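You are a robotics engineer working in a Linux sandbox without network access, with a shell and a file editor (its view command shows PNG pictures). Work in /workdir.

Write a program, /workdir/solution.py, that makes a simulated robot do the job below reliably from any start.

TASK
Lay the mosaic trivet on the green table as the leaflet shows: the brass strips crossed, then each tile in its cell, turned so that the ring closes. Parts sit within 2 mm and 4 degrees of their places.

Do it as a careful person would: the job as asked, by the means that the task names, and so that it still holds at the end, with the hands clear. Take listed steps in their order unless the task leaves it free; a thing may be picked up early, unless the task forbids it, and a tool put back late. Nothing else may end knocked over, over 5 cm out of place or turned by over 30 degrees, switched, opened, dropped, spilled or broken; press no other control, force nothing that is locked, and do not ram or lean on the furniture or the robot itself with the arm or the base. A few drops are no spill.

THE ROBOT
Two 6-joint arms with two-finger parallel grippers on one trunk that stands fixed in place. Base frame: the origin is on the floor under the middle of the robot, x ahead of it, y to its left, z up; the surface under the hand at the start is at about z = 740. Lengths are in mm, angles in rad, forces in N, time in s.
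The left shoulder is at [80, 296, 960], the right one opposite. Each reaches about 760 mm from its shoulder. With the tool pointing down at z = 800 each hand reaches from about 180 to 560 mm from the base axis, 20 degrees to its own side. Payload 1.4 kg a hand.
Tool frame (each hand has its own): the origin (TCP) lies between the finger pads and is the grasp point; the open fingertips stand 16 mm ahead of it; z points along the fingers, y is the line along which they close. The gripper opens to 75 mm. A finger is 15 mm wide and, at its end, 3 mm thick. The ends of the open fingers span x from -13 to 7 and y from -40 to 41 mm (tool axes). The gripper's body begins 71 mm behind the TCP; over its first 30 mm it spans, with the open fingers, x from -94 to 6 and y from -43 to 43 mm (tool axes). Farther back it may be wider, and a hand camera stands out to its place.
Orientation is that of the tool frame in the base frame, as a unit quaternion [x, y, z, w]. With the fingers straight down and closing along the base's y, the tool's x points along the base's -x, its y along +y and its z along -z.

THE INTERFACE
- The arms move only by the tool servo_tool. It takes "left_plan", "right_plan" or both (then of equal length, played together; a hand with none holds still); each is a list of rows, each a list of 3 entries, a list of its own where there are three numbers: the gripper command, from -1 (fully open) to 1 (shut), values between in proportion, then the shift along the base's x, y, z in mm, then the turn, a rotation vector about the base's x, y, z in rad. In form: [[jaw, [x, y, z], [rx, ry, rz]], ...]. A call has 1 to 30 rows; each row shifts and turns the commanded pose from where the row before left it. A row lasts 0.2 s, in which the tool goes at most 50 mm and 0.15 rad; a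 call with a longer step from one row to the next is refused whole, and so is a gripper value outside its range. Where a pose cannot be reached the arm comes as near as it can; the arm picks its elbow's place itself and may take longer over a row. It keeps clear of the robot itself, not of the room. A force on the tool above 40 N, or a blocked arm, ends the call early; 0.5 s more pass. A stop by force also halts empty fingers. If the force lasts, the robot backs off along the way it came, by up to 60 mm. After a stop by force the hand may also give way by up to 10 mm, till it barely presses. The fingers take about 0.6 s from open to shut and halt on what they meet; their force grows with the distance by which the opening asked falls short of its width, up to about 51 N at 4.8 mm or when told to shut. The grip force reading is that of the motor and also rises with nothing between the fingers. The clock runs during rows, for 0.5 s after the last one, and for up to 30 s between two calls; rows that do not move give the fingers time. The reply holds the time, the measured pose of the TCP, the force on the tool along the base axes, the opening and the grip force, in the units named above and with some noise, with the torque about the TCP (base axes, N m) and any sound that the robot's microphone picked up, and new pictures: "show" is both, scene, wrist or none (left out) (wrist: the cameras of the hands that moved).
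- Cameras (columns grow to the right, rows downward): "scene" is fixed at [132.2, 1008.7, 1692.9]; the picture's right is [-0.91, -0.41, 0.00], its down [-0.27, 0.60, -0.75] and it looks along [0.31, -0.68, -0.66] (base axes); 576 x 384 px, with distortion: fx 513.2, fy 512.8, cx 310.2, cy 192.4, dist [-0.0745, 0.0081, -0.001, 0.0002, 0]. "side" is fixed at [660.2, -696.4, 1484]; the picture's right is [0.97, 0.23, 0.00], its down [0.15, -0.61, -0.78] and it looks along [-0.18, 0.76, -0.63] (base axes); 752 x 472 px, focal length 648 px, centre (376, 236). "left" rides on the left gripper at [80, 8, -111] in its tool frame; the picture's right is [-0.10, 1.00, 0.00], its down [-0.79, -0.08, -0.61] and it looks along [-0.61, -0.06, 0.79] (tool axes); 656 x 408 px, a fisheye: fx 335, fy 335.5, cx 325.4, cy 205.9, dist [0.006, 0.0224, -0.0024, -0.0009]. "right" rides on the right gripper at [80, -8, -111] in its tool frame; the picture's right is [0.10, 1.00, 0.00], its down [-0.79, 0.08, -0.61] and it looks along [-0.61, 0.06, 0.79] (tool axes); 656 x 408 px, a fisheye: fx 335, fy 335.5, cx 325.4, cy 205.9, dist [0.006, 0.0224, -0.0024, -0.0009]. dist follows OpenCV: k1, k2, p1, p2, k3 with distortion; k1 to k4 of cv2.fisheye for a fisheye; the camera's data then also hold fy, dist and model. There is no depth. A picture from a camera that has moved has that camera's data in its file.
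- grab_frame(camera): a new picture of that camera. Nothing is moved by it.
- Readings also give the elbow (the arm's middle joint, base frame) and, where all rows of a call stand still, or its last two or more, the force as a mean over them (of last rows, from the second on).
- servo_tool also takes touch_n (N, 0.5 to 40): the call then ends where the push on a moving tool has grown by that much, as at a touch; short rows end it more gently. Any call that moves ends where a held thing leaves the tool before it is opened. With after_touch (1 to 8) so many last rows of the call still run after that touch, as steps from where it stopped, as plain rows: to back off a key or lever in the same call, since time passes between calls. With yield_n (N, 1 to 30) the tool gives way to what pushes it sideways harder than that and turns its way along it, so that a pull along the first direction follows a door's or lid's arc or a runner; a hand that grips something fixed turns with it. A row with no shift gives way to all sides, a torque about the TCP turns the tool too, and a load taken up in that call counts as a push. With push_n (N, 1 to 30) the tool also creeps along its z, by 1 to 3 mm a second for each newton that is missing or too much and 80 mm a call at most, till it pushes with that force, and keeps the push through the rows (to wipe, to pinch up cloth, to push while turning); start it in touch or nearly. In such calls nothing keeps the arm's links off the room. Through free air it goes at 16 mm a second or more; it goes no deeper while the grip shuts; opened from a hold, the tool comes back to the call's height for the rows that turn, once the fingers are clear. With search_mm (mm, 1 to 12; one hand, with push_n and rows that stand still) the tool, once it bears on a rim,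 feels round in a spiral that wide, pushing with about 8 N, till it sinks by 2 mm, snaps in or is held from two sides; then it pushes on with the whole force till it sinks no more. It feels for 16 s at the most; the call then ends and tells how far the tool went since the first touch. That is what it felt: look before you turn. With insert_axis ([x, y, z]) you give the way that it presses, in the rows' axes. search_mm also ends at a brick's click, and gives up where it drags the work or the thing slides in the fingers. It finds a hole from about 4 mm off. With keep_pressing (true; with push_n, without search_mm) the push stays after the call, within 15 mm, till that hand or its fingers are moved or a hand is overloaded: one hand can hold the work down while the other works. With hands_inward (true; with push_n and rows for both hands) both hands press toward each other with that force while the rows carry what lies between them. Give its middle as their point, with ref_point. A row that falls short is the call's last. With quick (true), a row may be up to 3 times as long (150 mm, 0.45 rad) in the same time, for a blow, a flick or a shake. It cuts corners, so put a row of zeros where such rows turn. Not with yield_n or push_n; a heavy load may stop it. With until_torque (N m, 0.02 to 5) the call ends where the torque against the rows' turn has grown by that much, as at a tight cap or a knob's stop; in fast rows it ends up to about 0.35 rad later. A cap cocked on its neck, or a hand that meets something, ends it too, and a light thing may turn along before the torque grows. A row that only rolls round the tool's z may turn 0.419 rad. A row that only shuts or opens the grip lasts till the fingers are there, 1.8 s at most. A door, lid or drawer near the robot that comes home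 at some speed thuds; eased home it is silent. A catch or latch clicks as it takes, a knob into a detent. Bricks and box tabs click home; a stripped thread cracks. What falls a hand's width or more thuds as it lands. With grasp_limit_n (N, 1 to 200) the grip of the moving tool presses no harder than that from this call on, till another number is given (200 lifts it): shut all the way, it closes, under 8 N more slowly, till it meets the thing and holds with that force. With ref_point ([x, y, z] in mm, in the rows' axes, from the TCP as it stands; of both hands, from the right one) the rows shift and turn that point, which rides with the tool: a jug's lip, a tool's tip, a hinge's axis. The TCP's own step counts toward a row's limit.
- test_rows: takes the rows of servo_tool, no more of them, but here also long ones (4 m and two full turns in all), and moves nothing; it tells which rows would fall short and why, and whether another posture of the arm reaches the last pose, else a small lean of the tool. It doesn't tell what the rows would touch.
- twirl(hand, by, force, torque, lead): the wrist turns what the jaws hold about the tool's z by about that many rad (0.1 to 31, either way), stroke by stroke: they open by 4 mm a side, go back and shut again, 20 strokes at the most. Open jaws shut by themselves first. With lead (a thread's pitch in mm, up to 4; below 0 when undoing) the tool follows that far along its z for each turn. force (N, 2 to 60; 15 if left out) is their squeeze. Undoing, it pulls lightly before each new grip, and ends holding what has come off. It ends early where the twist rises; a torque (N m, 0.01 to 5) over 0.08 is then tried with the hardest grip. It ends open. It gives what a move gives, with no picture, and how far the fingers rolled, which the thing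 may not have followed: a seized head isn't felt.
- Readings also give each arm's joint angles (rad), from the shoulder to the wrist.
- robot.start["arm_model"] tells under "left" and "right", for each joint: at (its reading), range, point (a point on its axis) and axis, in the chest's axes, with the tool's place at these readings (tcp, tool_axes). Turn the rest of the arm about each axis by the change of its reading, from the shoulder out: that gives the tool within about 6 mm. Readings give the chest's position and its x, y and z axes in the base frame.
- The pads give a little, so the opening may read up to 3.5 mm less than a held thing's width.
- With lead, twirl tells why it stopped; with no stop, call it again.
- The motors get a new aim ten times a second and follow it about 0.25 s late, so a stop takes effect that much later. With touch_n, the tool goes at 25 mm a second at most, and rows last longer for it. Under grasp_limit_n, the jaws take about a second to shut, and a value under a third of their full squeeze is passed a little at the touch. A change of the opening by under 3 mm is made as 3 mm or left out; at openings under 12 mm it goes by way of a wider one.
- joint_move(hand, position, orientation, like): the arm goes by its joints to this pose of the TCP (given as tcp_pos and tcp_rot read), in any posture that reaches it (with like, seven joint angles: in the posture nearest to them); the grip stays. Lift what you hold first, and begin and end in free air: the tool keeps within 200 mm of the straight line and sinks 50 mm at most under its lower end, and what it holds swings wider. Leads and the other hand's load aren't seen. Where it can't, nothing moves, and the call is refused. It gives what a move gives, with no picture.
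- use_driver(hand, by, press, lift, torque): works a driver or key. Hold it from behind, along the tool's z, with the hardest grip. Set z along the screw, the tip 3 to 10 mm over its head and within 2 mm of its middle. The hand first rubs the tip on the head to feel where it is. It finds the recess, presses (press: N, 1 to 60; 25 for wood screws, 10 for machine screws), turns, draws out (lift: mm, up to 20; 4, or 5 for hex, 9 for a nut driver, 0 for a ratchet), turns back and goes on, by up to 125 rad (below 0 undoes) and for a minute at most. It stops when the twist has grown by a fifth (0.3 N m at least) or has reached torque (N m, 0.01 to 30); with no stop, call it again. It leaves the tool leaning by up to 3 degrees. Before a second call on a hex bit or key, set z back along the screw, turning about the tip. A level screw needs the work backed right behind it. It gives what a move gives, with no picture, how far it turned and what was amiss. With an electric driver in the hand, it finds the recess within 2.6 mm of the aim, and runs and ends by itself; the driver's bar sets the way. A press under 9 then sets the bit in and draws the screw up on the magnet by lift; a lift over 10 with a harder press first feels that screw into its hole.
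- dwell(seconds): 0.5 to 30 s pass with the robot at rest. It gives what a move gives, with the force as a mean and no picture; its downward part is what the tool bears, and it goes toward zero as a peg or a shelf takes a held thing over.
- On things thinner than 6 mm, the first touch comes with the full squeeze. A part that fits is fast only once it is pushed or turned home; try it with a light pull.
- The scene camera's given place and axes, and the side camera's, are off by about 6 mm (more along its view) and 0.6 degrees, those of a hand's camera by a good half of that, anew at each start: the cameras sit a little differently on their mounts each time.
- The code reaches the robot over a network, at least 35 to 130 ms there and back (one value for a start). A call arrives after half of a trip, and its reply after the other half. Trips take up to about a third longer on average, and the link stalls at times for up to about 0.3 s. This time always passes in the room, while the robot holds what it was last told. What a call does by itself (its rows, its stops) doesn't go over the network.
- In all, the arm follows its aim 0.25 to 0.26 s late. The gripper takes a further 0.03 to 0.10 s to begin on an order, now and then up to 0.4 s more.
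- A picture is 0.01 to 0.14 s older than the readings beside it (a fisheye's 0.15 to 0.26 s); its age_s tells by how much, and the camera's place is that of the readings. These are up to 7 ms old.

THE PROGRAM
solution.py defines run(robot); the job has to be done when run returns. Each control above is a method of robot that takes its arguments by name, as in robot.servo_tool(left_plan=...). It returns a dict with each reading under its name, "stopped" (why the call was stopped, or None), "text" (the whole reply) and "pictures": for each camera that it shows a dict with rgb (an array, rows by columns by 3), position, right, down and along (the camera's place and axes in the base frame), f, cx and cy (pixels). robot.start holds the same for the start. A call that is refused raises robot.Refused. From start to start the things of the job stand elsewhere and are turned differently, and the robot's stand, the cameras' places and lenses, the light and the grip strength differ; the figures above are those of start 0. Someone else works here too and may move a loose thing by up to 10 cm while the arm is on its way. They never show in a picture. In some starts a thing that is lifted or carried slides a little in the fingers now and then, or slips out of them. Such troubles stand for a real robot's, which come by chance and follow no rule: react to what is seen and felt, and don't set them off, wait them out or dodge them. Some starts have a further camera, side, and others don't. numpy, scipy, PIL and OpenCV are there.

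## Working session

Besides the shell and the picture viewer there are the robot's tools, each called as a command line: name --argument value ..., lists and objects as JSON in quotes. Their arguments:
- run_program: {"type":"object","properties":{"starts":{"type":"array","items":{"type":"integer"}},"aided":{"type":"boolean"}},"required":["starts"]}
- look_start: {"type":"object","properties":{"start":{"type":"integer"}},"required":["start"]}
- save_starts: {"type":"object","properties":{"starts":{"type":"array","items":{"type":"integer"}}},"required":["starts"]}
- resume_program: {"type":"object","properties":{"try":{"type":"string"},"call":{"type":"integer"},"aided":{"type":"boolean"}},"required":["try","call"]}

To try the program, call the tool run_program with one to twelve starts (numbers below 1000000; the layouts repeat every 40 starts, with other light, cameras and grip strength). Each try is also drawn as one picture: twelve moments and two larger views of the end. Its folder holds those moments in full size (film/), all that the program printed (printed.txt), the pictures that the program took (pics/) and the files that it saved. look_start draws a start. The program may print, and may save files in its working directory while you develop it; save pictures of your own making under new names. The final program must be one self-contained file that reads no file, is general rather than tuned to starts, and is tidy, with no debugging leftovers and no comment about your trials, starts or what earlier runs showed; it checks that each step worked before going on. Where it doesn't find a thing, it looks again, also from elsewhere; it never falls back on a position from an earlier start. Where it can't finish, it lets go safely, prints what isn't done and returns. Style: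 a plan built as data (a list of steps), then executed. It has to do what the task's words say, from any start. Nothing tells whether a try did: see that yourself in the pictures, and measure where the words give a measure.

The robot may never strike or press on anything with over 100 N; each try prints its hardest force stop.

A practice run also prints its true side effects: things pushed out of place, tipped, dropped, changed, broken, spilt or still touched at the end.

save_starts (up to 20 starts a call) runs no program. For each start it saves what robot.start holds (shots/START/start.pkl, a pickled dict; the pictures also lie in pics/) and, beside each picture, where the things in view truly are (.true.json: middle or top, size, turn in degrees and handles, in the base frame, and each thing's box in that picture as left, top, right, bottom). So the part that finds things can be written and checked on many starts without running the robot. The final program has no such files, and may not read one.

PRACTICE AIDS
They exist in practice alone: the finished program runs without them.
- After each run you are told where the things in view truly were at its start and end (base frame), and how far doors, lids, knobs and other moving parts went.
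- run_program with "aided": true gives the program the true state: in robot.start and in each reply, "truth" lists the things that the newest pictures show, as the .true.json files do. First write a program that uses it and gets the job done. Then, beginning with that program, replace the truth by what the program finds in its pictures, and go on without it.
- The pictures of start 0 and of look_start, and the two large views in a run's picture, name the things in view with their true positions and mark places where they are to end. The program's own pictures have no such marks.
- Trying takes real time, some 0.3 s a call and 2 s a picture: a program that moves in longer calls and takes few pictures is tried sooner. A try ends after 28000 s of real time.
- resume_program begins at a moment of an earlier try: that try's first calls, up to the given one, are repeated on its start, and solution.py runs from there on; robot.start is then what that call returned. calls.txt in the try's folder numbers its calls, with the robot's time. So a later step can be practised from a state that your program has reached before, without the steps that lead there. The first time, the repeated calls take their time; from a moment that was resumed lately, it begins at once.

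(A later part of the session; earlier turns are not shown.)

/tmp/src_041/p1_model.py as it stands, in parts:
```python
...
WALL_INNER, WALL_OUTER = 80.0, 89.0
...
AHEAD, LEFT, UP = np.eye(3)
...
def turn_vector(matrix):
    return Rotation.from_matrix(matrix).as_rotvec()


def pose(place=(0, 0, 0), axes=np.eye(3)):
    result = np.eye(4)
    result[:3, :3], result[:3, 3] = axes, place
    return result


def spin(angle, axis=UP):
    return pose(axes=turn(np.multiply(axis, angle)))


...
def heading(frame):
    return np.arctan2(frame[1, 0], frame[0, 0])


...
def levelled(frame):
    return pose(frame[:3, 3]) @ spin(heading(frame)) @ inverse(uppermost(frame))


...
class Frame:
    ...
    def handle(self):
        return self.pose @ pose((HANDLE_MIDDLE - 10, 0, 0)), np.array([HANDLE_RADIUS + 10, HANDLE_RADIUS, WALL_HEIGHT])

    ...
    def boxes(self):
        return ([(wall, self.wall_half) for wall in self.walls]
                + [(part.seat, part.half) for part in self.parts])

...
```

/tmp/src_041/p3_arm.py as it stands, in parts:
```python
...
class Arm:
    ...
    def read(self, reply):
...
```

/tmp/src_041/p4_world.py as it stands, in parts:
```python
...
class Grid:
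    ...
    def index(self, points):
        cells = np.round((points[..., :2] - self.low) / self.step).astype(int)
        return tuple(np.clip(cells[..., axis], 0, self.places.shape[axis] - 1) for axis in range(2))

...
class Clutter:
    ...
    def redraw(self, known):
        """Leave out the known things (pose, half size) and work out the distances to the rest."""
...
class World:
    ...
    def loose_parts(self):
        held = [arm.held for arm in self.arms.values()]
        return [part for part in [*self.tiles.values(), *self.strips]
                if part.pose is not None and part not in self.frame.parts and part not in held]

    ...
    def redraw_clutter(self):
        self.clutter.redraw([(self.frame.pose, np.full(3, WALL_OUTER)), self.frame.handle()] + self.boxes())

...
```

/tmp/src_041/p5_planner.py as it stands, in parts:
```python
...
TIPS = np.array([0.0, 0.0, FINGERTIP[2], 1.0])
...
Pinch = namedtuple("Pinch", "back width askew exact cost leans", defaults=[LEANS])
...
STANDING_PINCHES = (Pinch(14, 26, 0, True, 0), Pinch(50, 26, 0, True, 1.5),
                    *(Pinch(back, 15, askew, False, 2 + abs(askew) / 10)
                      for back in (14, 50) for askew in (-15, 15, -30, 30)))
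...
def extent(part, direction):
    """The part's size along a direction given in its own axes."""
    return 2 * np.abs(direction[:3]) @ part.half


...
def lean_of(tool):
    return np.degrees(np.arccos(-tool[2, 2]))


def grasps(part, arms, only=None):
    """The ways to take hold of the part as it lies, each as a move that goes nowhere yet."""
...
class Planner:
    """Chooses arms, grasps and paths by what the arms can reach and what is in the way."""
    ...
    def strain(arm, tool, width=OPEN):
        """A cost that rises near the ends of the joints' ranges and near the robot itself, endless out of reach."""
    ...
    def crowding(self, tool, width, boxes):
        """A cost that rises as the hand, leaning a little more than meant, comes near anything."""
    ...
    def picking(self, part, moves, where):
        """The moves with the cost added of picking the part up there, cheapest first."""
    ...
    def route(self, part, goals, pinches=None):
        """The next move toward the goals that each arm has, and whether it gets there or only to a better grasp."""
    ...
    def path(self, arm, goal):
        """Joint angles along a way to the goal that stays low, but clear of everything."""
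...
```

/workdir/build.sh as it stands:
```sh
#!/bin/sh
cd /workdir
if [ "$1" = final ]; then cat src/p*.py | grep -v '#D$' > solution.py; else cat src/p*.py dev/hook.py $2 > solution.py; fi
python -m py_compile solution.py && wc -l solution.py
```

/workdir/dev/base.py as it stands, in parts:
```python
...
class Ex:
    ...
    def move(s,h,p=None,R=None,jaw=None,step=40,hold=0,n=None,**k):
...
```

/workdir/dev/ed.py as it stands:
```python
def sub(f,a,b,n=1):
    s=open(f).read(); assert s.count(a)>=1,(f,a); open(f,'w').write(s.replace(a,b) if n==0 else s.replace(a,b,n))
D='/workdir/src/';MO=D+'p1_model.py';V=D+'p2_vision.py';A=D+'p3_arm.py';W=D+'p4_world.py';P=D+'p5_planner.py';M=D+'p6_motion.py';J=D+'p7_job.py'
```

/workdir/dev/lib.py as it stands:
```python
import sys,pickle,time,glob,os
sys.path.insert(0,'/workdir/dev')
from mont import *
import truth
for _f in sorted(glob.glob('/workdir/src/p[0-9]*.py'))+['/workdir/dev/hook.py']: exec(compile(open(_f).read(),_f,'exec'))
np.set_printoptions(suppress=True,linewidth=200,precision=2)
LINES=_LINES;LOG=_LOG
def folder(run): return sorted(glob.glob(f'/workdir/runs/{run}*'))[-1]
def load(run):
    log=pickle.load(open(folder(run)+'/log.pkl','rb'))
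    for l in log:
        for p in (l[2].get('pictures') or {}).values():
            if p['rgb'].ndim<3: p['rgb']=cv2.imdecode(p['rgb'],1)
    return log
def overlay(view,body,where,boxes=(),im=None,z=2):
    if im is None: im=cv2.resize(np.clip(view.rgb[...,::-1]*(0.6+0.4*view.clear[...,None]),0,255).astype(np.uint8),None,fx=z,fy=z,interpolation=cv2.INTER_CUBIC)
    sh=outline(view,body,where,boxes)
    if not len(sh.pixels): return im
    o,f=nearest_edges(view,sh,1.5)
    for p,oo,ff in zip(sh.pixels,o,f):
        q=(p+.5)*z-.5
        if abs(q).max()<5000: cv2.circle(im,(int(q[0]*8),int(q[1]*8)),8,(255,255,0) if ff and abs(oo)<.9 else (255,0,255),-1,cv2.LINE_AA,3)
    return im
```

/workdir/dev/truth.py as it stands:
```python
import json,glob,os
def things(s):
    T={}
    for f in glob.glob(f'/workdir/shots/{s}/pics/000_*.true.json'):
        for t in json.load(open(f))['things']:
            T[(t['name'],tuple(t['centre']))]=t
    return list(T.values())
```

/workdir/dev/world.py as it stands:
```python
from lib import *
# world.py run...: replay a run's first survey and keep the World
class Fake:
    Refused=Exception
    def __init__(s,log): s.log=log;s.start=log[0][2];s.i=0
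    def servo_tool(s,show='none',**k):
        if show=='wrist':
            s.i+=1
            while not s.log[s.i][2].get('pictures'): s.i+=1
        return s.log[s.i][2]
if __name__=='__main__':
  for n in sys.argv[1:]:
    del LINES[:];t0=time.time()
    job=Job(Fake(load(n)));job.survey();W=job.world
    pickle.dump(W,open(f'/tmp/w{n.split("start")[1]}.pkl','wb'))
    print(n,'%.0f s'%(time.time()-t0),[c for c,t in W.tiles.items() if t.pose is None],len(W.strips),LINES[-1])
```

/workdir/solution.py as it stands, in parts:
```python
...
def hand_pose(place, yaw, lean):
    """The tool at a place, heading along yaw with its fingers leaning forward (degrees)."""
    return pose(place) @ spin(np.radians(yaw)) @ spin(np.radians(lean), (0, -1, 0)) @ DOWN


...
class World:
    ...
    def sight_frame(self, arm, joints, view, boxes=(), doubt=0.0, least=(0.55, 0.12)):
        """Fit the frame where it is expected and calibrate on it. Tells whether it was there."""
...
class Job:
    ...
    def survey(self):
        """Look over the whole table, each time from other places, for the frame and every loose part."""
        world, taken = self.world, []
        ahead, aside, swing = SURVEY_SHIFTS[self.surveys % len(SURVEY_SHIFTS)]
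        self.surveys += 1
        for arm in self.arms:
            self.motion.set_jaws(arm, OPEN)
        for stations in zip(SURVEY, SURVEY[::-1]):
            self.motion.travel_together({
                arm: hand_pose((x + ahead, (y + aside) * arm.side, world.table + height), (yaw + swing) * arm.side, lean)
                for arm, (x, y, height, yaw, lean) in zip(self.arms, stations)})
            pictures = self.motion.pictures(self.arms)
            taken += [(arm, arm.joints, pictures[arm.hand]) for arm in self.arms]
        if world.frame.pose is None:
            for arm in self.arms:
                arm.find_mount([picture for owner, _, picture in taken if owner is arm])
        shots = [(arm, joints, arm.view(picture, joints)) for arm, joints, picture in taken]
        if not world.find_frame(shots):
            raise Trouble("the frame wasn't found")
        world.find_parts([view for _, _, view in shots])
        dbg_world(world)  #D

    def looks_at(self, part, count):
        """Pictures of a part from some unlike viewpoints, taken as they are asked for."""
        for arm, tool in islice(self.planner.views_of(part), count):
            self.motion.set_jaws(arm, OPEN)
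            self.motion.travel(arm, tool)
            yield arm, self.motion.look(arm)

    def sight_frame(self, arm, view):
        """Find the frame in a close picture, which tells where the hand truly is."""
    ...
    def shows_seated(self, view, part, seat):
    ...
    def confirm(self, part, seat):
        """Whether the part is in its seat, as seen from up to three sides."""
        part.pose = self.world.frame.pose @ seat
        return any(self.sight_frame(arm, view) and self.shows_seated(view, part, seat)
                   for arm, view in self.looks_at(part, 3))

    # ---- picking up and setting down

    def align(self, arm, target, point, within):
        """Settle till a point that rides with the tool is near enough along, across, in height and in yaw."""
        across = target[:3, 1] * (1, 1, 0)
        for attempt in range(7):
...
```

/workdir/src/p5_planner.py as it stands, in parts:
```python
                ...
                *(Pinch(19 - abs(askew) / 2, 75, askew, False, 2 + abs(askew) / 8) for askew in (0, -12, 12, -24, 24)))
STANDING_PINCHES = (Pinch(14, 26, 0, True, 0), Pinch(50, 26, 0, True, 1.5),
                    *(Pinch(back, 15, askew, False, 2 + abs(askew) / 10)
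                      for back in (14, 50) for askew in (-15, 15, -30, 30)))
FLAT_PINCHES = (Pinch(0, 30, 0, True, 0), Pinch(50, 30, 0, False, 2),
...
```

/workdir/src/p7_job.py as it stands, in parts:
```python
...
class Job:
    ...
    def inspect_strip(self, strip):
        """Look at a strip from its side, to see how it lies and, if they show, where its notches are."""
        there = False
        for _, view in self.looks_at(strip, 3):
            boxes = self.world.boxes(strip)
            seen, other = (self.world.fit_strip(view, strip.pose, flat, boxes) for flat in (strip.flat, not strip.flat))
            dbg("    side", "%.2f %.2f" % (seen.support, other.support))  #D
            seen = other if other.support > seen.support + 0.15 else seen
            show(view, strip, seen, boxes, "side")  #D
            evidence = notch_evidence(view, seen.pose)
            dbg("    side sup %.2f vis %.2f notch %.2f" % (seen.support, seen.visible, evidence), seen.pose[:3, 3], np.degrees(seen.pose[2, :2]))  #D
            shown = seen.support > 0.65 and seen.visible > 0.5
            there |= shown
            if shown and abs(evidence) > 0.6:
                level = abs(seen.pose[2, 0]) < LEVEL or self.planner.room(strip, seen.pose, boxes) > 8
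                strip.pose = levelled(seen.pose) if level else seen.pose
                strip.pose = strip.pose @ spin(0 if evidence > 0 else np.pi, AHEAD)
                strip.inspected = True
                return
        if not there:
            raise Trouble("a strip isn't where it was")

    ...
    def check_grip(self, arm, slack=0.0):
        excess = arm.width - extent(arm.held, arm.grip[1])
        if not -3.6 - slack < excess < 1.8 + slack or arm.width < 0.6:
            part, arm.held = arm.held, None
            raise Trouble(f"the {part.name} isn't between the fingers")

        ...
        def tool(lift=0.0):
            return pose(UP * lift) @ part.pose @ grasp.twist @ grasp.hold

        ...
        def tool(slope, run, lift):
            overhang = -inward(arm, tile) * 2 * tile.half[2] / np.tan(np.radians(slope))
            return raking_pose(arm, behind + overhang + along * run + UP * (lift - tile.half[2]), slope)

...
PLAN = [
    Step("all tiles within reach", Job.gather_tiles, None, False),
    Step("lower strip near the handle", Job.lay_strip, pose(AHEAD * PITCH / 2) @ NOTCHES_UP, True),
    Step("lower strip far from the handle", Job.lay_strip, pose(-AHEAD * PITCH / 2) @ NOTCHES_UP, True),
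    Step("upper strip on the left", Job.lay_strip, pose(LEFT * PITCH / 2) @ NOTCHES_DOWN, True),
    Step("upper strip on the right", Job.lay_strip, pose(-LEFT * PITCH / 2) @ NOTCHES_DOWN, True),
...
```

```bash
cd /workdir; export PYTHONPATH=dev:$PYTHONPATH; python - <<'E'
from ed import *
sub(J,'''        excess = arm.width - extent(arm.held, arm.grip[1])
''','''        excess = arm.width - extent(arm.held, arm.grip[1].round())
''')
sub(P,'''STANDING_PINCHES = (Pinch(14, 26, 0, True, 0), Pinch(50, 26, 0, True, 1.5),
''','''STANDING_PINCHES = (Pinch(14, 26, 0, True, 0), Pinch(50, 26, 0, True, 1.5),
                    *(Pinch(back, 14, 0, False, 3) for back in (-50, 0, 50)),
''')
E
cd dev; python world.py 041_start54 041_start24 041_start28 040_start20 040_start19 040_start21 040_start18 041_start27; cat > t57.py <<'E'
from lib import *
for s in sys.argv[1:]:
    W=pickle.load(open(f'/tmp/w{s}.pkl','rb')); P=Planner(W)
    for strip in W.strips:
        if strip.flat: continue
        strip.pose=levelled(strip.pose); strip.pose=strip.pose@spin(0 if strip.pose[2,2]>0 else np.pi,AHEAD)
        seat=PLAN[1].subject
        t=time.time(); move,final=P.route(strip,dict.fromkeys(W.arms.values(),[W.frame.pose@seat,W.frame.pose@seat@spin(np.pi)]))
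        g=move.grasp
        print(s,strip.pose[:3,3].round(),final,g.arm.hand,'%.1f'%move.cost,'w',g.width,g.exact,'tips',(strip.pose@g.twist@g.hold@TIPS)[:3].round(),'lean %.0f'%lean_of(strip.pose@g.hold),'twist %.0f'%np.degrees(np.linalg.norm(turn_vector(g.twist[:3,:3]))),'%.1fs'%(time.time()-t))
E
python t57.py 54 24 28 20 19 21 18 27
```

```text
041_start54 34 s [] 4  -1 errors [array([  0.,  -3.,  -5., -18.,  30.,  26.,  -7.,  -3.,   0.]), array([ -1.,   2., -25., -65.,  -0., -33., -23.,  -0.,  -2.])]
041_start24 36 s [] 4  -1 errors [array([  2.,  -4., -39.,  35.,  26., -13.,  -2.,  -3., -10.]), array([ 8., -2.,  9., 12., 24., -9.,  3.,  1.,  2.])]
041_start28 35 s [] 4  -1 errors [array([  2.,   7.,  -8., -42., -19., -17.,  -8.,   6.,   4.]), array([  9.,  11.,  -8.,  44.,  36., -75.,   6.,   5.,   1.])]
040_start20 30 s [] 4  -1 errors [array([  4.,  17.,  -8., 117.,  51., -28.,  22.,  -2.,  10.]), array([ -7.,  10.,  -8., -12.,  23.,  -7.,  -1.,  -2.,   2.])]
040_start19 29 s [] 4  -1 errors [array([ -7.,  -6.,  10.,  -1., -25., -57.,   5.,   1.,  -0.]), array([ -0.,   9.,  50., -41.,  16., -47.,   3.,   3.,  17.])]
040_start21 35 s [] 4  -1 errors [array([ -8.,  -1.,  -6., -48., -43.,  49., -11.,  10.,   1.]), array([ -4.,   9.,  -5.,  51., -26., -77.,  10.,  -1.,  -0.])]
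040_start18 31 s [] 4  -1 errors [array([  0.,   2.,  -7., -24.,  22., -53.,  -8.,  -4.,   1.]), array([ 1.,  3., -4., 14., -5., 55.,  2., -5.,  1.])]
041_start27 28 s [] 4  -1 errors [array([ -1.,   9., -10.,  20.,  25., -11.,   3.,  -3.,   2.]), array([  1.,  -9.,   7.,  -1.,  17., -17.,  -0.,   2.,  -0.])]
54 [ 521. -169.  744.] True right 19.1 w 26 True tips [ 513. -167.  745.] lean 28 twist 0 5.3s
54 [321. -60. 744.] True left 2.0 w 26 True tips [318. -55. 746.] lean 35 twist 0 0.8s
54 [ 459. -252.  753.] True right 3.8 w 26 True tips [ 451. -251.  754.] lean 28 twist 0 0.2s
54 [ 456. -289.  759.] True right 0.8 w 26 True tips [ 448. -288.  760.] lean 28 twist 0 0.4s
24 [ 341. -146.  744.] True right 0.3 w 26 True tips [ 337. -159.  743.] lean 10 twist 0 0.7s
24 [ 471. -327.  754.] True right 2.1 w 26 True tips [ 457. -327.  753.] lean 10 twist 0 0.3s
24 [ 471. -291.  754.] True right 2.3 w 26 True tips [ 458. -290.  753.] lean 10 twist 0 0.3s
24 [ 473. -254.  754.] True right 1.9 w 26 True tips [ 459. -253.  753.] lean 10 twist 0 0.3s
28 [307. -32. 744.] True right 0.7 w 26 True tips [312. -43. 744.] lean 20 twist 0 1.0s
28 [ 487. -206.  746.] True right 18.6 w 26 True tips [ 476. -203.  746.] lean 20 twist 0 5.5s
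28 [ 480. -242.  750.] True right 10.5 w 26 True tips [ 468. -238.  750.] lean 20 twist 0 3.0s
28 [ 503. -138.  749.] True right 15.7 w 26 True tips [ 491. -135.  749.] lean 20 twist 0 3.1s
20 [ 430. -317.  745.] True right 5.0 w 26 True tips [ 422. -318.  746.] lean 28 twist 0 0.6s
20 [ 499. -218.  751.] True right 5.5 w 26 True tips [ 491. -219.  752.] lean 28 twist 0 0.3s
20 [ 497. -256.  752.] True right 4.0 w 26 True tips [ 489. -258.  753.] lean 28 twist 0 0.3s
19 [ 440. -326.  757.] True right 1.7 w 26 True tips [ 432. -326.  758.] lean 28 twist 0 0.4s
19 [ 443. -290.  756.] True right 1.9 w 26 True tips [ 435. -290.  757.] lean 28 twist 0 0.3s
19 [ 447. -258.  744.] True right 19.7 w 26 True tips [ 438. -258.  745.] lean 28 twist 0 5.8s
19 [ 362. -212.  755.] True right 1.7 w 26 True tips [ 354. -211.  756.] lean 28 twist 0 0.4s
21 [ 416. -171.  745.] True right 0.3 w 26 True tips [ 405. -171.  745.] lean 20 twist 0 0.8s
21 [ 400. -324.  758.] True right 0.3 w 26 True tips [ 387. -327.  757.] lean 10 twist 0 0.4s
21 [355.   2. 744.] True right 0.3 w 26 True tips [356. -10. 744.] lean 20 twist 0 0.8s
21 [ 393. -289.  754.] True right 2.8 w 26 True tips [ 382. -291.  754.] lean 20 twist 0 0.3s
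18 [ 494. -161.  744.] True right 1.7 w 26 True tips [ 445. -154.  743.] lean 10 twist 0 0.6s
18 [303. -57. 745.] True right 0.4 w 26 True tips [301. -69. 745.] lean 20 twist 0 0.7s
18 [ 399. -300.  754.] True right 1.8 w 26 True tips [ 388. -299.  754.] lean 20 twist 0 0.3s
18 [ 401. -263.  751.] True right 6.9 w 26 True tips [ 390. -263.  752.] lean 20 twist 0 3.6s
27 [ 495. -210.  744.] True right 0.2 w 26 True tips [ 481. -210.  743.] lean 10 twist 0 0.5s
27 [ 419. -322.  757.] True right 0.2 w 26 True tips [ 406. -321.  756.] lean 10 twist 0 0.3s
27 [ 422. -287.  754.] True right 1.4 w 26 True tips [ 409. -285.  754.] lean 10 twist 0 0.3s
27 [ 416. -358.  753.] True right 4.1 w 26 True tips [ 402. -356.  752.] lean 10 twist 0 0.3s
```

```bash
cd /workdir/dev; cat > t58.py <<'E'
from lib import *
W=pickle.load(open('/tmp/w54.pkl','rb')); P=Planner(W)
strip=W.strips[0]; strip.pose=levelled(strip.pose); strip.pose=strip.pose@spin(0 if strip.pose[2,2]>0 else np.pi,AHEAD)
print(strip.pose[:3,3],np.degrees(heading(strip.pose)))
c=W.clutter
for y in range(-130,-215,-6): print(y,' '.join('%3d'%c.to_covered[c.grid.index(np.array([x,y,0.]))] for x in range(424,630,6)))
for p in STANDING_PINCHES:
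    ms=P.picking(strip,list(grasps(strip,W.arms.values(),[p])),strip.pose)
    m=ms[0];tool=strip.pose@m.grasp.twist@m.grasp.hold
    print(p[:5],'%.1f'%m.cost,m.grasp.arm.hand,(tool@TIPS)[:3].round(),'lean %.0f'%lean_of(tool),'strain %.1f crowd %.1f'%(P.strain(m.grasp.arm,tool,p.width),P.crowding(tool,p.width,W.boxes(strip))))
E
python t58.py
```

```text
[ 520.95 -168.55  744.08] -7.642965094671381
-130  24  21  18  18  18  18  18  18  18  18  18  18  21  24  24  24  24  24  26  30  30  26  24  24  24  26  30  33  38  42  46  50  55  59  63
-136  18  16  13  12  13  13  12  13  12  13  12  13  16  18  18  18  18  18  21  24  24  21  18  18  18  21  25  30  33  38  42  46  50  55  60
-142  13  12   8   6   8   8   6   8   6   8   6   8  13  13  12  13  12  13  16  18  18  16  13  12  13  16  21  25  30  33  38  42  46  51  56
-148   8   6   6  -6   6   6  -6   6  -6   6  -6   6   8   8   6   8   6   8  12  12  12  12   8   6   8  13  16  21  25  30  33  38  43  48  53
-154   6  -6  -6  -8  -6  -6  -8  -6  -8  -6  -8  -6   6   6  -6   6  -6   6   6   6   6   6   6  -6   6   8  13  16  21  25  30  34  40  45  51
-160  -6  -8 -12 -13 -12 -12 -13 -12 -13 -12 -13  -8  -6  -6  -8  -6  -8  -6  -6  -6  -6  -6  -6  -8  -6   6   8  13  16  21  26  32  37  43  49
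-166 -12 -13 -16 -18 -18 -18 -18 -18 -18 -18 -16 -13 -12 -12 -13 -12 -13 -12 -12 -12 -12 -12 -12 -13  -8  -6   6   8  13  18  24  30  36  42  48
-172 -18 -18 -21 -24 -24 -24 -24 -24 -24 -24 -21 -18 -18 -18 -18 -18 -18 -18 -18 -18 -16 -13 -12 -12 -13  -8  -6   6  12  18  24  30  36  42  48
-178 -24 -24 -26 -30 -30 -30 -30 -30 -30 -30 -26 -24 -24 -24 -24 -24 -24 -24 -21 -16 -13  -8  -6  -6  -8  -6   6   8  13  18  24  30  36  42  48
-184 -30 -30 -32 -34 -36 -36 -36 -36 -36 -34 -32 -30 -30 -30 -30 -30 -26 -21 -16 -13  -8  -6   6   6  -6   6   8  13  16  21  26  32  37  43  49
-190 -36 -36 -37 -40 -42 -42 -42 -42 -42 -40 -37 -36 -36 -36 -36 -30 -24 -18 -13  -8  -6   6   8   8   6   8  13  16  21  25  30  34  40  45  51
-196 -36 -42 -43 -45 -48 -48 -48 -48 -48 -45 -43 -42 -42 -40 -34 -30 -24 -18 -12  -6   6   8  13  13  12  13  16  21  25  30  33  38  43  48  53
-202 -36 -42 -48 -51 -53 -54 -54 -54 -53 -51 -49 -48 -43 -37 -32 -26 -21 -16 -12  -6   6  12  16  18  18  18  21  25  30  33  38  42  46  51  56
-208 -37 -43 -49 -55 -59 -60 -60 -60 -59 -56 -54 -48 -42 -36 -30 -24 -18 -13  -8  -6   6  12  18  24  24  24  26  30  33  38  42  46  50  55  60
-214 -40 -45 -51 -56 -62 -66 -66 -66 -64 -60 -54 -48 -42 -36 -30 -24 -18 -12  -6   6   8  13  18  24  30  30  32  34  38  42  46  50  55  59  63
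(14, 26, 0, True, 0) 18.1 right [ 508. -167.  743.] lean 10 strain 0.0 crowd 18.0
(50, 26, 0, True, 1.5) 20.1 right [ 472. -162.  742.] lean 0 strain 0.0 crowd 18.0
(-50, 14, 0, False, 3) 21.1 right [ 571. -175.  744.] lean 20 strain 0.0 crowd 18.0
(0, 14, 0, False, 3) 21.1 right [ 521. -169.  743.] lean 10 strain 0.0 crowd 18.0
(50, 14, 0, False, 3) 21.6 right [ 472. -162.  742.] lean 0 strain 0.0 crowd 18.0
(14, 15, -15, False, 3.5) 21.7 right [ 508. -167.  744.] lean 25 strain 0.1 crowd 18.0
(14, 15, 15, False, 3.5) 21.6 right [ 508. -167.  744.] lean 25 strain 0.0 crowd 18.0
(14, 15, -30, False, 5.0) 23.6 right [ 508. -167.  744.] lean 36 strain 0.3 crowd 18.0
(14, 15, 30, False, 5.0) 23.2 right [ 508. -167.  744.] lean 36 strain 0.1 crowd 18.0
(50, 15, -15, False, 3.5) 23.0 right [ 472. -162.  743.] lean 18 strain 0.1 crowd 19.3
(50, 15, 15, False, 3.5) 21.7 right [ 472. -162.  743.] lean 18 strain 0.0 crowd 18.1
(50, 15, -30, False, 5.0) 29.7 left [ 472. -162.  744.] lean 36 strain 0.1 crowd 24.6
(50, 15, 30, False, 5.0) 23.2 right [ 472. -162.  744.] lean 36 strain 0.1 crowd 18.0
```

```bash
cd /workdir; tail -22 src/p4_world.py; grep -n "redraw" src/*.py
```

```text
            seen = max(max(ways, key=lambda fits: sum(seen.support for seen in fits)),
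                       key=lambda seen: seen.support * seen.visible ** 0.3)
            merit = score * seen.support ** 3 * (0.3 + np.mean(self.clutter.to_tall[cells] > 6))
            dbg("  strip?", "%.2f %.2f %.2f" % (merit, score, seen.support), seen.pose[:3, 3], [[round(100 * f.support) for f in w] for w in ways])  #D
            if seen.support > 0.7 and merit > 0.15:
                found.append((merit, seen.pose))
        missing = 4 - sum(isinstance(part, Strip) for part in self.frame.parts)
        self.strips = [Strip(where) for _, where in sorted(found, key=lambda pair: -pair[0])[:missing]]

    def find_parts(self, views):
        """Find every part that isn't seated, and map the rest of what is on the table."""
        self.strips = []
        for tile in self.tiles.values():
            if tile not in self.frame.parts:
                tile.pose = None
        for height in (0, CORK_HEIGHT, CORK_HEIGHT + WALL_HEIGHT):
            self.find_tiles(views, height)
        self.clutter = Clutter()
        for view in views:
            self.clutter.note(view, self.table)
        self.redraw_clutter()
        self.find_strips(views)
src/p4_world.py:15:    """A lattice over the table, for pictures redrawn as if seen from straight above."""
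src/p4_world.py:196:    def redraw(self, known):
src/p4_world.py:254:    def redraw_clutter(self):
src/p4_world.py:255:        self.clutter.redraw([(self.frame.pose, np.full(3, WALL_OUTER)), self.frame.handle()] + self.boxes())
src/p4_world.py:443:        self.redraw_clutter()
```

```bash
cd /workdir; export PYTHONPATH=dev:$PYTHONPATH; python - <<'E'
from ed import *
sub(W,'''        self.clutter.redraw([(self.frame.pose, np.full(3, WALL_OUTER)), self.frame.handle()] + self.boxes())
''','''        """Leave the frame and the parts out of the clutter, but not a strip that may hide its holder."""
        parts = [(part.pose, part.half) for part in self.loose_parts()
                 if isinstance(part, Tile) or part.inspected and part.pose[2, 3] < self.table + 8]
        self.clutter.redraw([(self.frame.pose, np.full(3, WALL_OUTER)), self.frame.handle()] + parts)
''')
sub(J,'''                strip.inspected = True
                return
''','''                strip.inspected = True
                return self.world.redraw_clutter()
''')
E
cd dev; sed -i 's/^print(strip.pose\[:3,3\],np.deg/strip.inspected=True; W.redraw_clutter()\n&/' t58.py; python t58.py; sed -i 's/^        seat=PLAN/        strip.inspected=True; W.redraw_clutter()\n&/' t57.py; python t57.py 54 20 18 21
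```

```text
[ 520.95 -168.55  744.08] -7.642965094671381
-130  30  30  32  34  38  42  42  42  42  43  45  48  48  48  48  48  49  51  53  55  56  59  61  64  68  72  76  80  84  89  93  93  87  81  75
-136  24  24  26  30  33  36  36  36  36  37  40  42  42  42  42  42  43  45  48  49  51  53  56  60  63  67  72  76  80  84  89  91  85  80  74
-142  18  18  21  25  30  30  30  30  30  32  34  36  36  36  36  36  37  40  42  43  45  48  51  55  59  63  67  72  76  80  85  90  84  78  72
-148  12  13  16  21  24  24  24  24  24  26  30  30  30  30  30  30  32  34  36  37  40  43  46  50  55  59  63  67  72  76  81  86  84  78  72
-154   6   8  13  16  18  18  18  18  18  21  24  24  24  24  24  24  26  30  30  32  34  38  42  46  50  55  59  63  68  73  78  83  84  78  72
-160  -6   6   8  12  12  12  12  12  13  16  18  18  18  18  18  18  21  24  24  26  30  33  38  42  46  50  55  60  64  69  75  80  84  78  72
-166  -8  -6   6   6   6   6   6   6   8  12  12  12  12  12  12  13  16  18  18  21  25  30  33  38  42  46  51  56  61  67  72  78  83  78  72
-172 -13  -8  -6  -6  -6  -6  -6  -6   6   6   6   6   6   6   6   8  12  12  13  16  21  25  30  33  38  43  48  53  59  64  70  75  81  78  72
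-178 -16 -13 -12 -12 -12 -12 -12  -8  -6  -6  -6  -6  -6  -6  -6   6   6   6   8  13  16  21  25  30  34  40  45  51  56  62  68  74  80  78  72
-184 -21 -18 -18 -18 -18 -18 -16 -13 -12 -12 -12 -12 -12 -12  -8  -6  -6  -6   6   8  13  16  21  26  32  37  43  49  55  61  67  72  78  78  72
-190 -26 -24 -24 -24 -24 -24 -21 -18 -18 -18 -18 -18 -18 -16 -13 -12 -12  -8  -6   6   8  13  18  24  30  36  42  48  54  60  66  72  78  80  74
-196 -32 -30 -30 -30 -30 -30 -26 -24 -24 -24 -24 -24 -24 -21 -18 -18 -16 -13  -8  -6   6  12  18  24  30  36  42  48  54  60  66  72  78  81  75
-202 -36 -36 -36 -36 -36 -34 -32 -30 -30 -30 -30 -30 -30 -26 -24 -24 -21 -16 -12  -6   6  12  18  24  30  36  42  48  54  60  66  72  78  83  78
-208 -37 -42 -42 -42 -42 -40 -37 -36 -36 -36 -36 -36 -34 -32 -30 -24 -18 -13  -8  -6   6  12  18  24  30  36  42  48  54  60  66  72  78  84  80
-214 -40 -45 -48 -48 -48 -45 -43 -42 -42 -42 -42 -42 -40 -36 -30 -24 -18 -12  -6   6   8  13  18  24  30  36  42  48  54  60  66  72  78  84  83
(14, 26, 0, True, 0) 18.1 right [ 508. -167.  743.] lean 10 strain 0.0 crowd 18.0
(50, 26, 0, True, 1.5) 20.1 right [ 472. -162.  742.] lean 0 strain 0.0 crowd 18.0
(-50, 14, 0, False, 3) 3.1 right [ 571. -175.  744.] lean 20 strain 0.0 crowd 0.0
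(0, 14, 0, False, 3) 3.1 right [ 521. -169.  743.] lean 10 strain 0.0 crowd 0.1
(50, 14, 0, False, 3) 21.6 right [ 472. -162.  742.] lean 0 strain 0.0 crowd 18.0
(14, 15, -15, False, 3.5) 21.7 right [ 508. -167.  744.] lean 25 strain 0.1 crowd 18.0
(14, 15, 15, False, 3.5) 21.6 right [ 508. -167.  744.] lean 25 strain 0.0 crowd 18.0
(14, 15, -30, False, 5.0) 18.3 right [ 508. -167.  744.] lean 36 strain 0.3 crowd 12.8
(14, 15, 30, False, 5.0) 23.2 right [ 508. -167.  744.] lean 36 strain 0.1 crowd 18.0
(50, 15, -15, False, 3.5) 23.0 right [ 472. -162.  743.] lean 18 strain 0.1 crowd 19.3
(50, 15, 15, False, 3.5) 21.7 right [ 472. -162.  743.] lean 18 strain 0.0 crowd 18.1
(50, 15, -30, False, 5.0) 24.5 left [ 472. -162.  744.] lean 36 strain 0.1 crowd 19.3
(50, 15, 30, False, 5.0) 23.2 right [ 472. -162.  744.] lean 36 strain 0.1 crowd 18.0
54 [ 521. -169.  744.] False right 5.9 w 14 False tips [ 571. -175.  744.] lean 20 twist 0 6.8s
54 [321. -60. 744.] True right 1.0 w 26 True tips [324. -68. 745.] lean 28 twist 0 1.3s
54 [ 459. -252.  753.] True right 3.8 w 26 True tips [ 451. -251.  754.] lean 28 twist 0 0.4s
54 [ 456. -289.  759.] True right 0.8 w 26 True tips [ 448. -288.  760.] lean 28 twist 0 0.5s
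20 [ 430. -317.  745.] True right 5.0 w 26 True tips [ 422. -318.  746.] lean 28 twist 0 0.6s
20 [ 499. -218.  751.] True right 5.5 w 26 True tips [ 491. -219.  752.] lean 28 twist 0 0.3s
20 [ 497. -256.  752.] True right 4.0 w 26 True tips [ 489. -258.  753.] lean 28 twist 0 0.3s
18 [ 494. -161.  744.] True right 0.3 w 26 True tips [ 483. -160.  744.] lean 20 twist 0 1.0s
18 [303. -57. 745.] True right 0.4 w 26 True tips [301. -69. 745.] lean 20 twist 0 1.2s
18 [ 399. -300.  754.] True right 1.8 w 26 True tips [ 388. -299.  754.] lean 20 twist 0 0.4s
18 [ 401. -263.  751.] True right 6.9 w 26 True tips [ 390. -263.  752.] lean 20 twist 0 5.4s
21 [ 416. -171.  745.] True right 0.3 w 26 True tips [ 405. -171.  745.] lean 20 twist 0 1.0s
21 [ 400. -324.  758.] True right 0.3 w 26 True tips [ 387. -327.  757.] lean 10 twist 0 0.5s
21 [355.   2. 744.] True right 0.3 w 26 True tips [356. -10. 744.] lean 20 twist 0 1.1s
21 [ 393. -289.  754.] True right 2.8 w 26 True tips [ 382. -291.  754.] lean 20 twist 0 0.5s
```

```bash
cd /workdir; python dev/pics2.py 041s24:120,123,126,129,132,188 z=0.9 c=2
```

```text
(no output)
```

View /workdir/view/a.png

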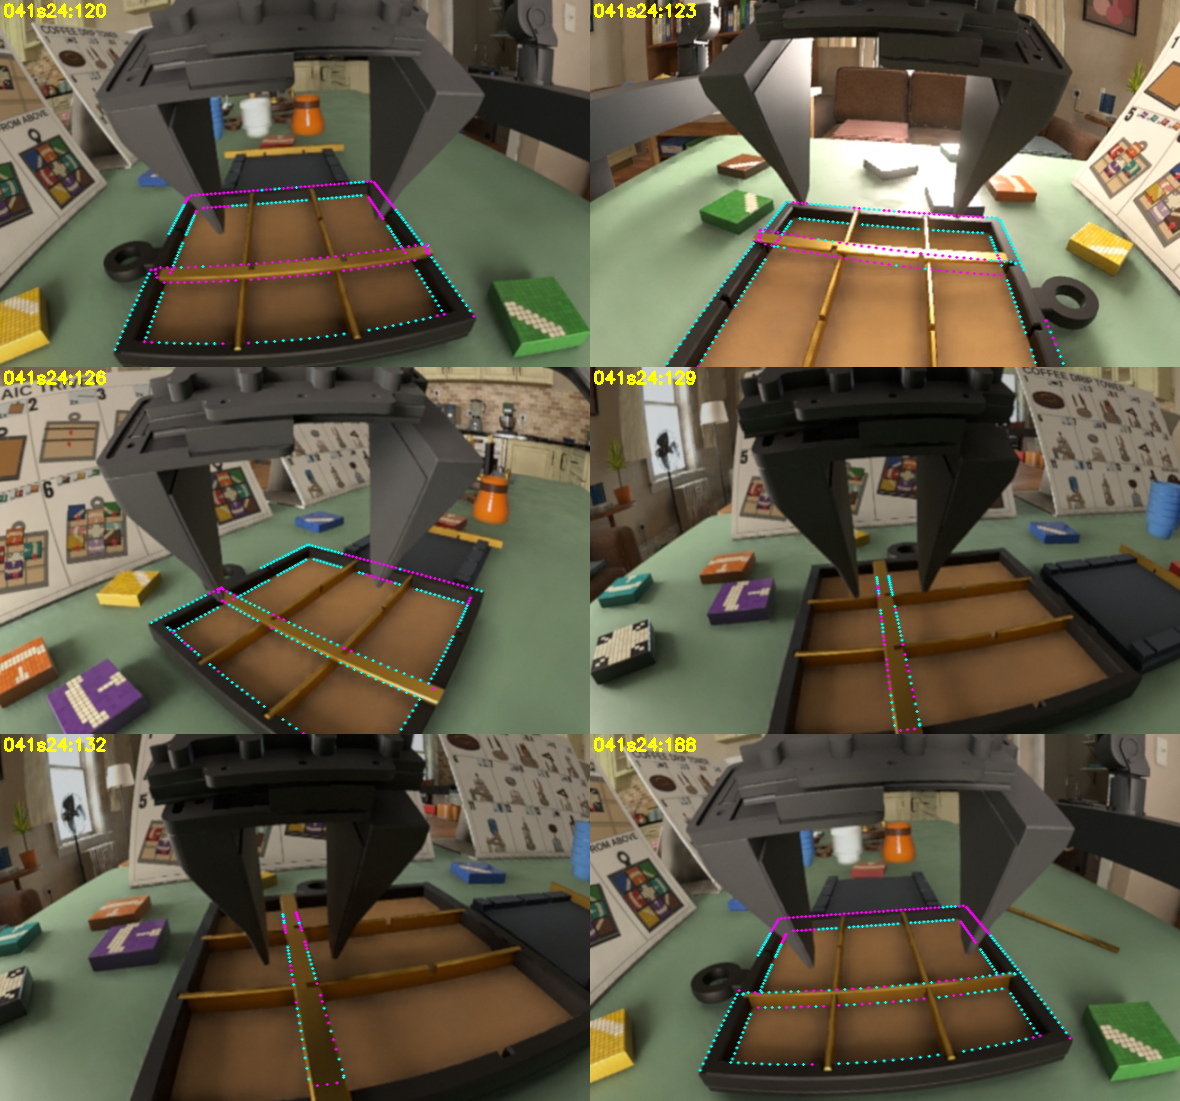

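```bash
cd /workdir/dev; cat > t59.py <<'E'
import glob,re,numpy as np,collections,os
num=lambda s:[np.array(g.split(),float) for g in re.findall(r'\[([^\[\]]*)\]',s)]
C=collections.Counter()
for d in sorted(sum((glob.glob('../runs/%s_*'%p) for p in ('033','034','040','041')),[])):
    if not os.path.exists(d+'/trace.txt'): continue
    step='';seq='';pre='';det=[]
    for l in open(d+'/trace.txt').read().split('\n')+['STEP end']:
        if 'glide' in l or 'frame sup' in l: continue
        if 'SEAT' in l:
            w=l.split(); ok=float(w[3])>.5 and float(w[5])>.3 and num(l)[2].max()<2.3
            seq+='y' if ok else 'n'; det.append((w[0],w[3],w[5],float(num(l)[2].max())))
        else:
            if seq and 'every' not in step:
                k=('strip' if 'strip' in step else 'tile','after' if 'went' in pre else 'other',seq); C[k]+=1
                if len(seq)>(1 if k[0]=='strip' else 2): print(d[8:],step,k,det)
            if seq and 'every' in step and len(seq)>9: print('   final',d[8:],seq)
            seq='';det=[];pre=l
            if 'STEP' in l: step=l.split('STEP')[1]
print(C)
E
python t59.py
```

```text
   final 033_start3 ynyynyyyyyy
034_start0  red tile ('tile', 'after', 'nnnn') [('230', '0.32', '0.86', 3.4), ('233', '0.74', '0.89', 12.3), ('235', '0.59', '1.00', 13.4), ('237', '0.24', '0.72', 4.9)]
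034_start0  orange tile ('tile', 'after', 'nnnn') [('423', '0.47', '0.87', 10.6), ('426', '0.50', '0.78', 7.6), ('428', '0.50', '0.85', 9.5), ('430', '0.58', '0.80', 11.4)]
   final 034_start0 yyyyyyynyy
034_start16  orange tile ('tile', 'after', 'nnnn') [('243', '0.58', '0.79', 9.5), ('246', '0.63', '0.77', 8.0), ('248', '0.59', '0.85', 9.8), ('250', '0.76', '0.87', 8.3)]
034_start16  orange tile ('tile', 'other', 'nnn') [('344', '0.51', '0.86', 8.9), ('347', '0.72', '0.76', 8.2), ('349', '0.54', '0.87', 10.5)]
   final 034_start17 yyynyyynnynyy
   final 034_start7 yyyyyyynyy
   final 034_start9 yyyyyyynnnyny
   final 040_start18 ynyyynyyyyy
   final 040_start19 yyyyyyynnyy
   final 040_start20 yyyyyyynyy
   final 040_start22 ynyyyyyyyy
   final 040_start23 yyyyyyynyy
041_start24  upper strip on the left ('strip', 'other', 'nnn') [('120', '0.40', '0.95', 7.2), ('123', '0.23', '0.85', 9.9), ('126', '0.86', '0.79', 2.6)]
   final 041_start24 yynyyyyyyny
   final 041_start25 yyyyyyynyy
   final 041_start27 yyyyyyynyy
   final 041_start28 yynyyyynynnyy
   final 041_start29 nyyyyyyynyy
041_start54  lower strip near the handle ('strip', 'other', 'nnn') [('120', '0.85', '0.98', 19.7), ('122', '0.67', '0.99', 19.6), ('125', '0.12', '0.96', 11.9)]
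   final 041_start54 yynyyyyynyy
Counter({('tile', 'after', 'y'): 188, ('strip', 'after', 'y'): 88, ('tile', 'after', 'ny'): 9, ('tile', 'after', 'nnnn'): 3, ('strip', 'other', 'nnn'): 2, ('tile', 'other', 'nnn'): 1})
```

```bash
cd /workdir; export PYTHONPATH=dev:$PYTHONPATH; python - <<'E'
from ed import *
sub(J,'''        """Whether the part is in its seat, as seen from up to three sides."""
        part.pose = self.world.frame.pose @ seat
        return any(self.sight_frame(arm, view) and self.shows_seated(view, part, seat)
                   for arm, view in self.looks_at(part, 3))
''','''        """Whether the part is in its seat, as seen from up to three sides."""
        part.pose, verdicts = self.world.frame.pose @ seat, []
        for arm, view in self.looks_at(part, 3):
            if self.sight_frame(arm, view):
                verdicts.append(self.shows_seated(view, part, seat))
                # From one side, a strip that lies flat on the rim may pass for a seated one.
                if verdicts[-1] and (isinstance(part, Tile) or np.mean(verdicts) > 0.5):
                    return True
        return False
''')
E
./build.sh final; awk 'length>120{print FILENAME":"FNR": "length}' solution.py; grep -nE 'dbg|show\(|shot\(' solution.py; python -m pyflakes solution.py 2>&1 | head
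```

```text
2208 solution.py
solution.py:1609: 121
python3.13: No module named pyflakes
```

```bash
cd /workdir; export PYTHONPATH=dev:$PYTHONPATH; python - <<'E'
from ed import *
sub(J,'''                arm: hand_pose((x + ahead, (y + aside) * arm.side, world.table + height), (yaw + swing) * arm.side, lean)
                for arm, (x, y, height, yaw, lean) in zip(self.arms, stations)})
''','''                arm: hand_pose((x + ahead, (y + aside) * arm.side, world.table + z), (yaw + swing) * arm.side, lean)
                for arm, (x, y, z, yaw, lean) in zip(self.arms, stations)})
''')
E
./build.sh final; awk 'length>120{print FILENAME":"FNR": "length}' solution.py; ./build.sh; rm -rf /tmp/src_042; cp -r src /tmp/src_042
```

```text
2208 solution.py
2311 solution.py
```

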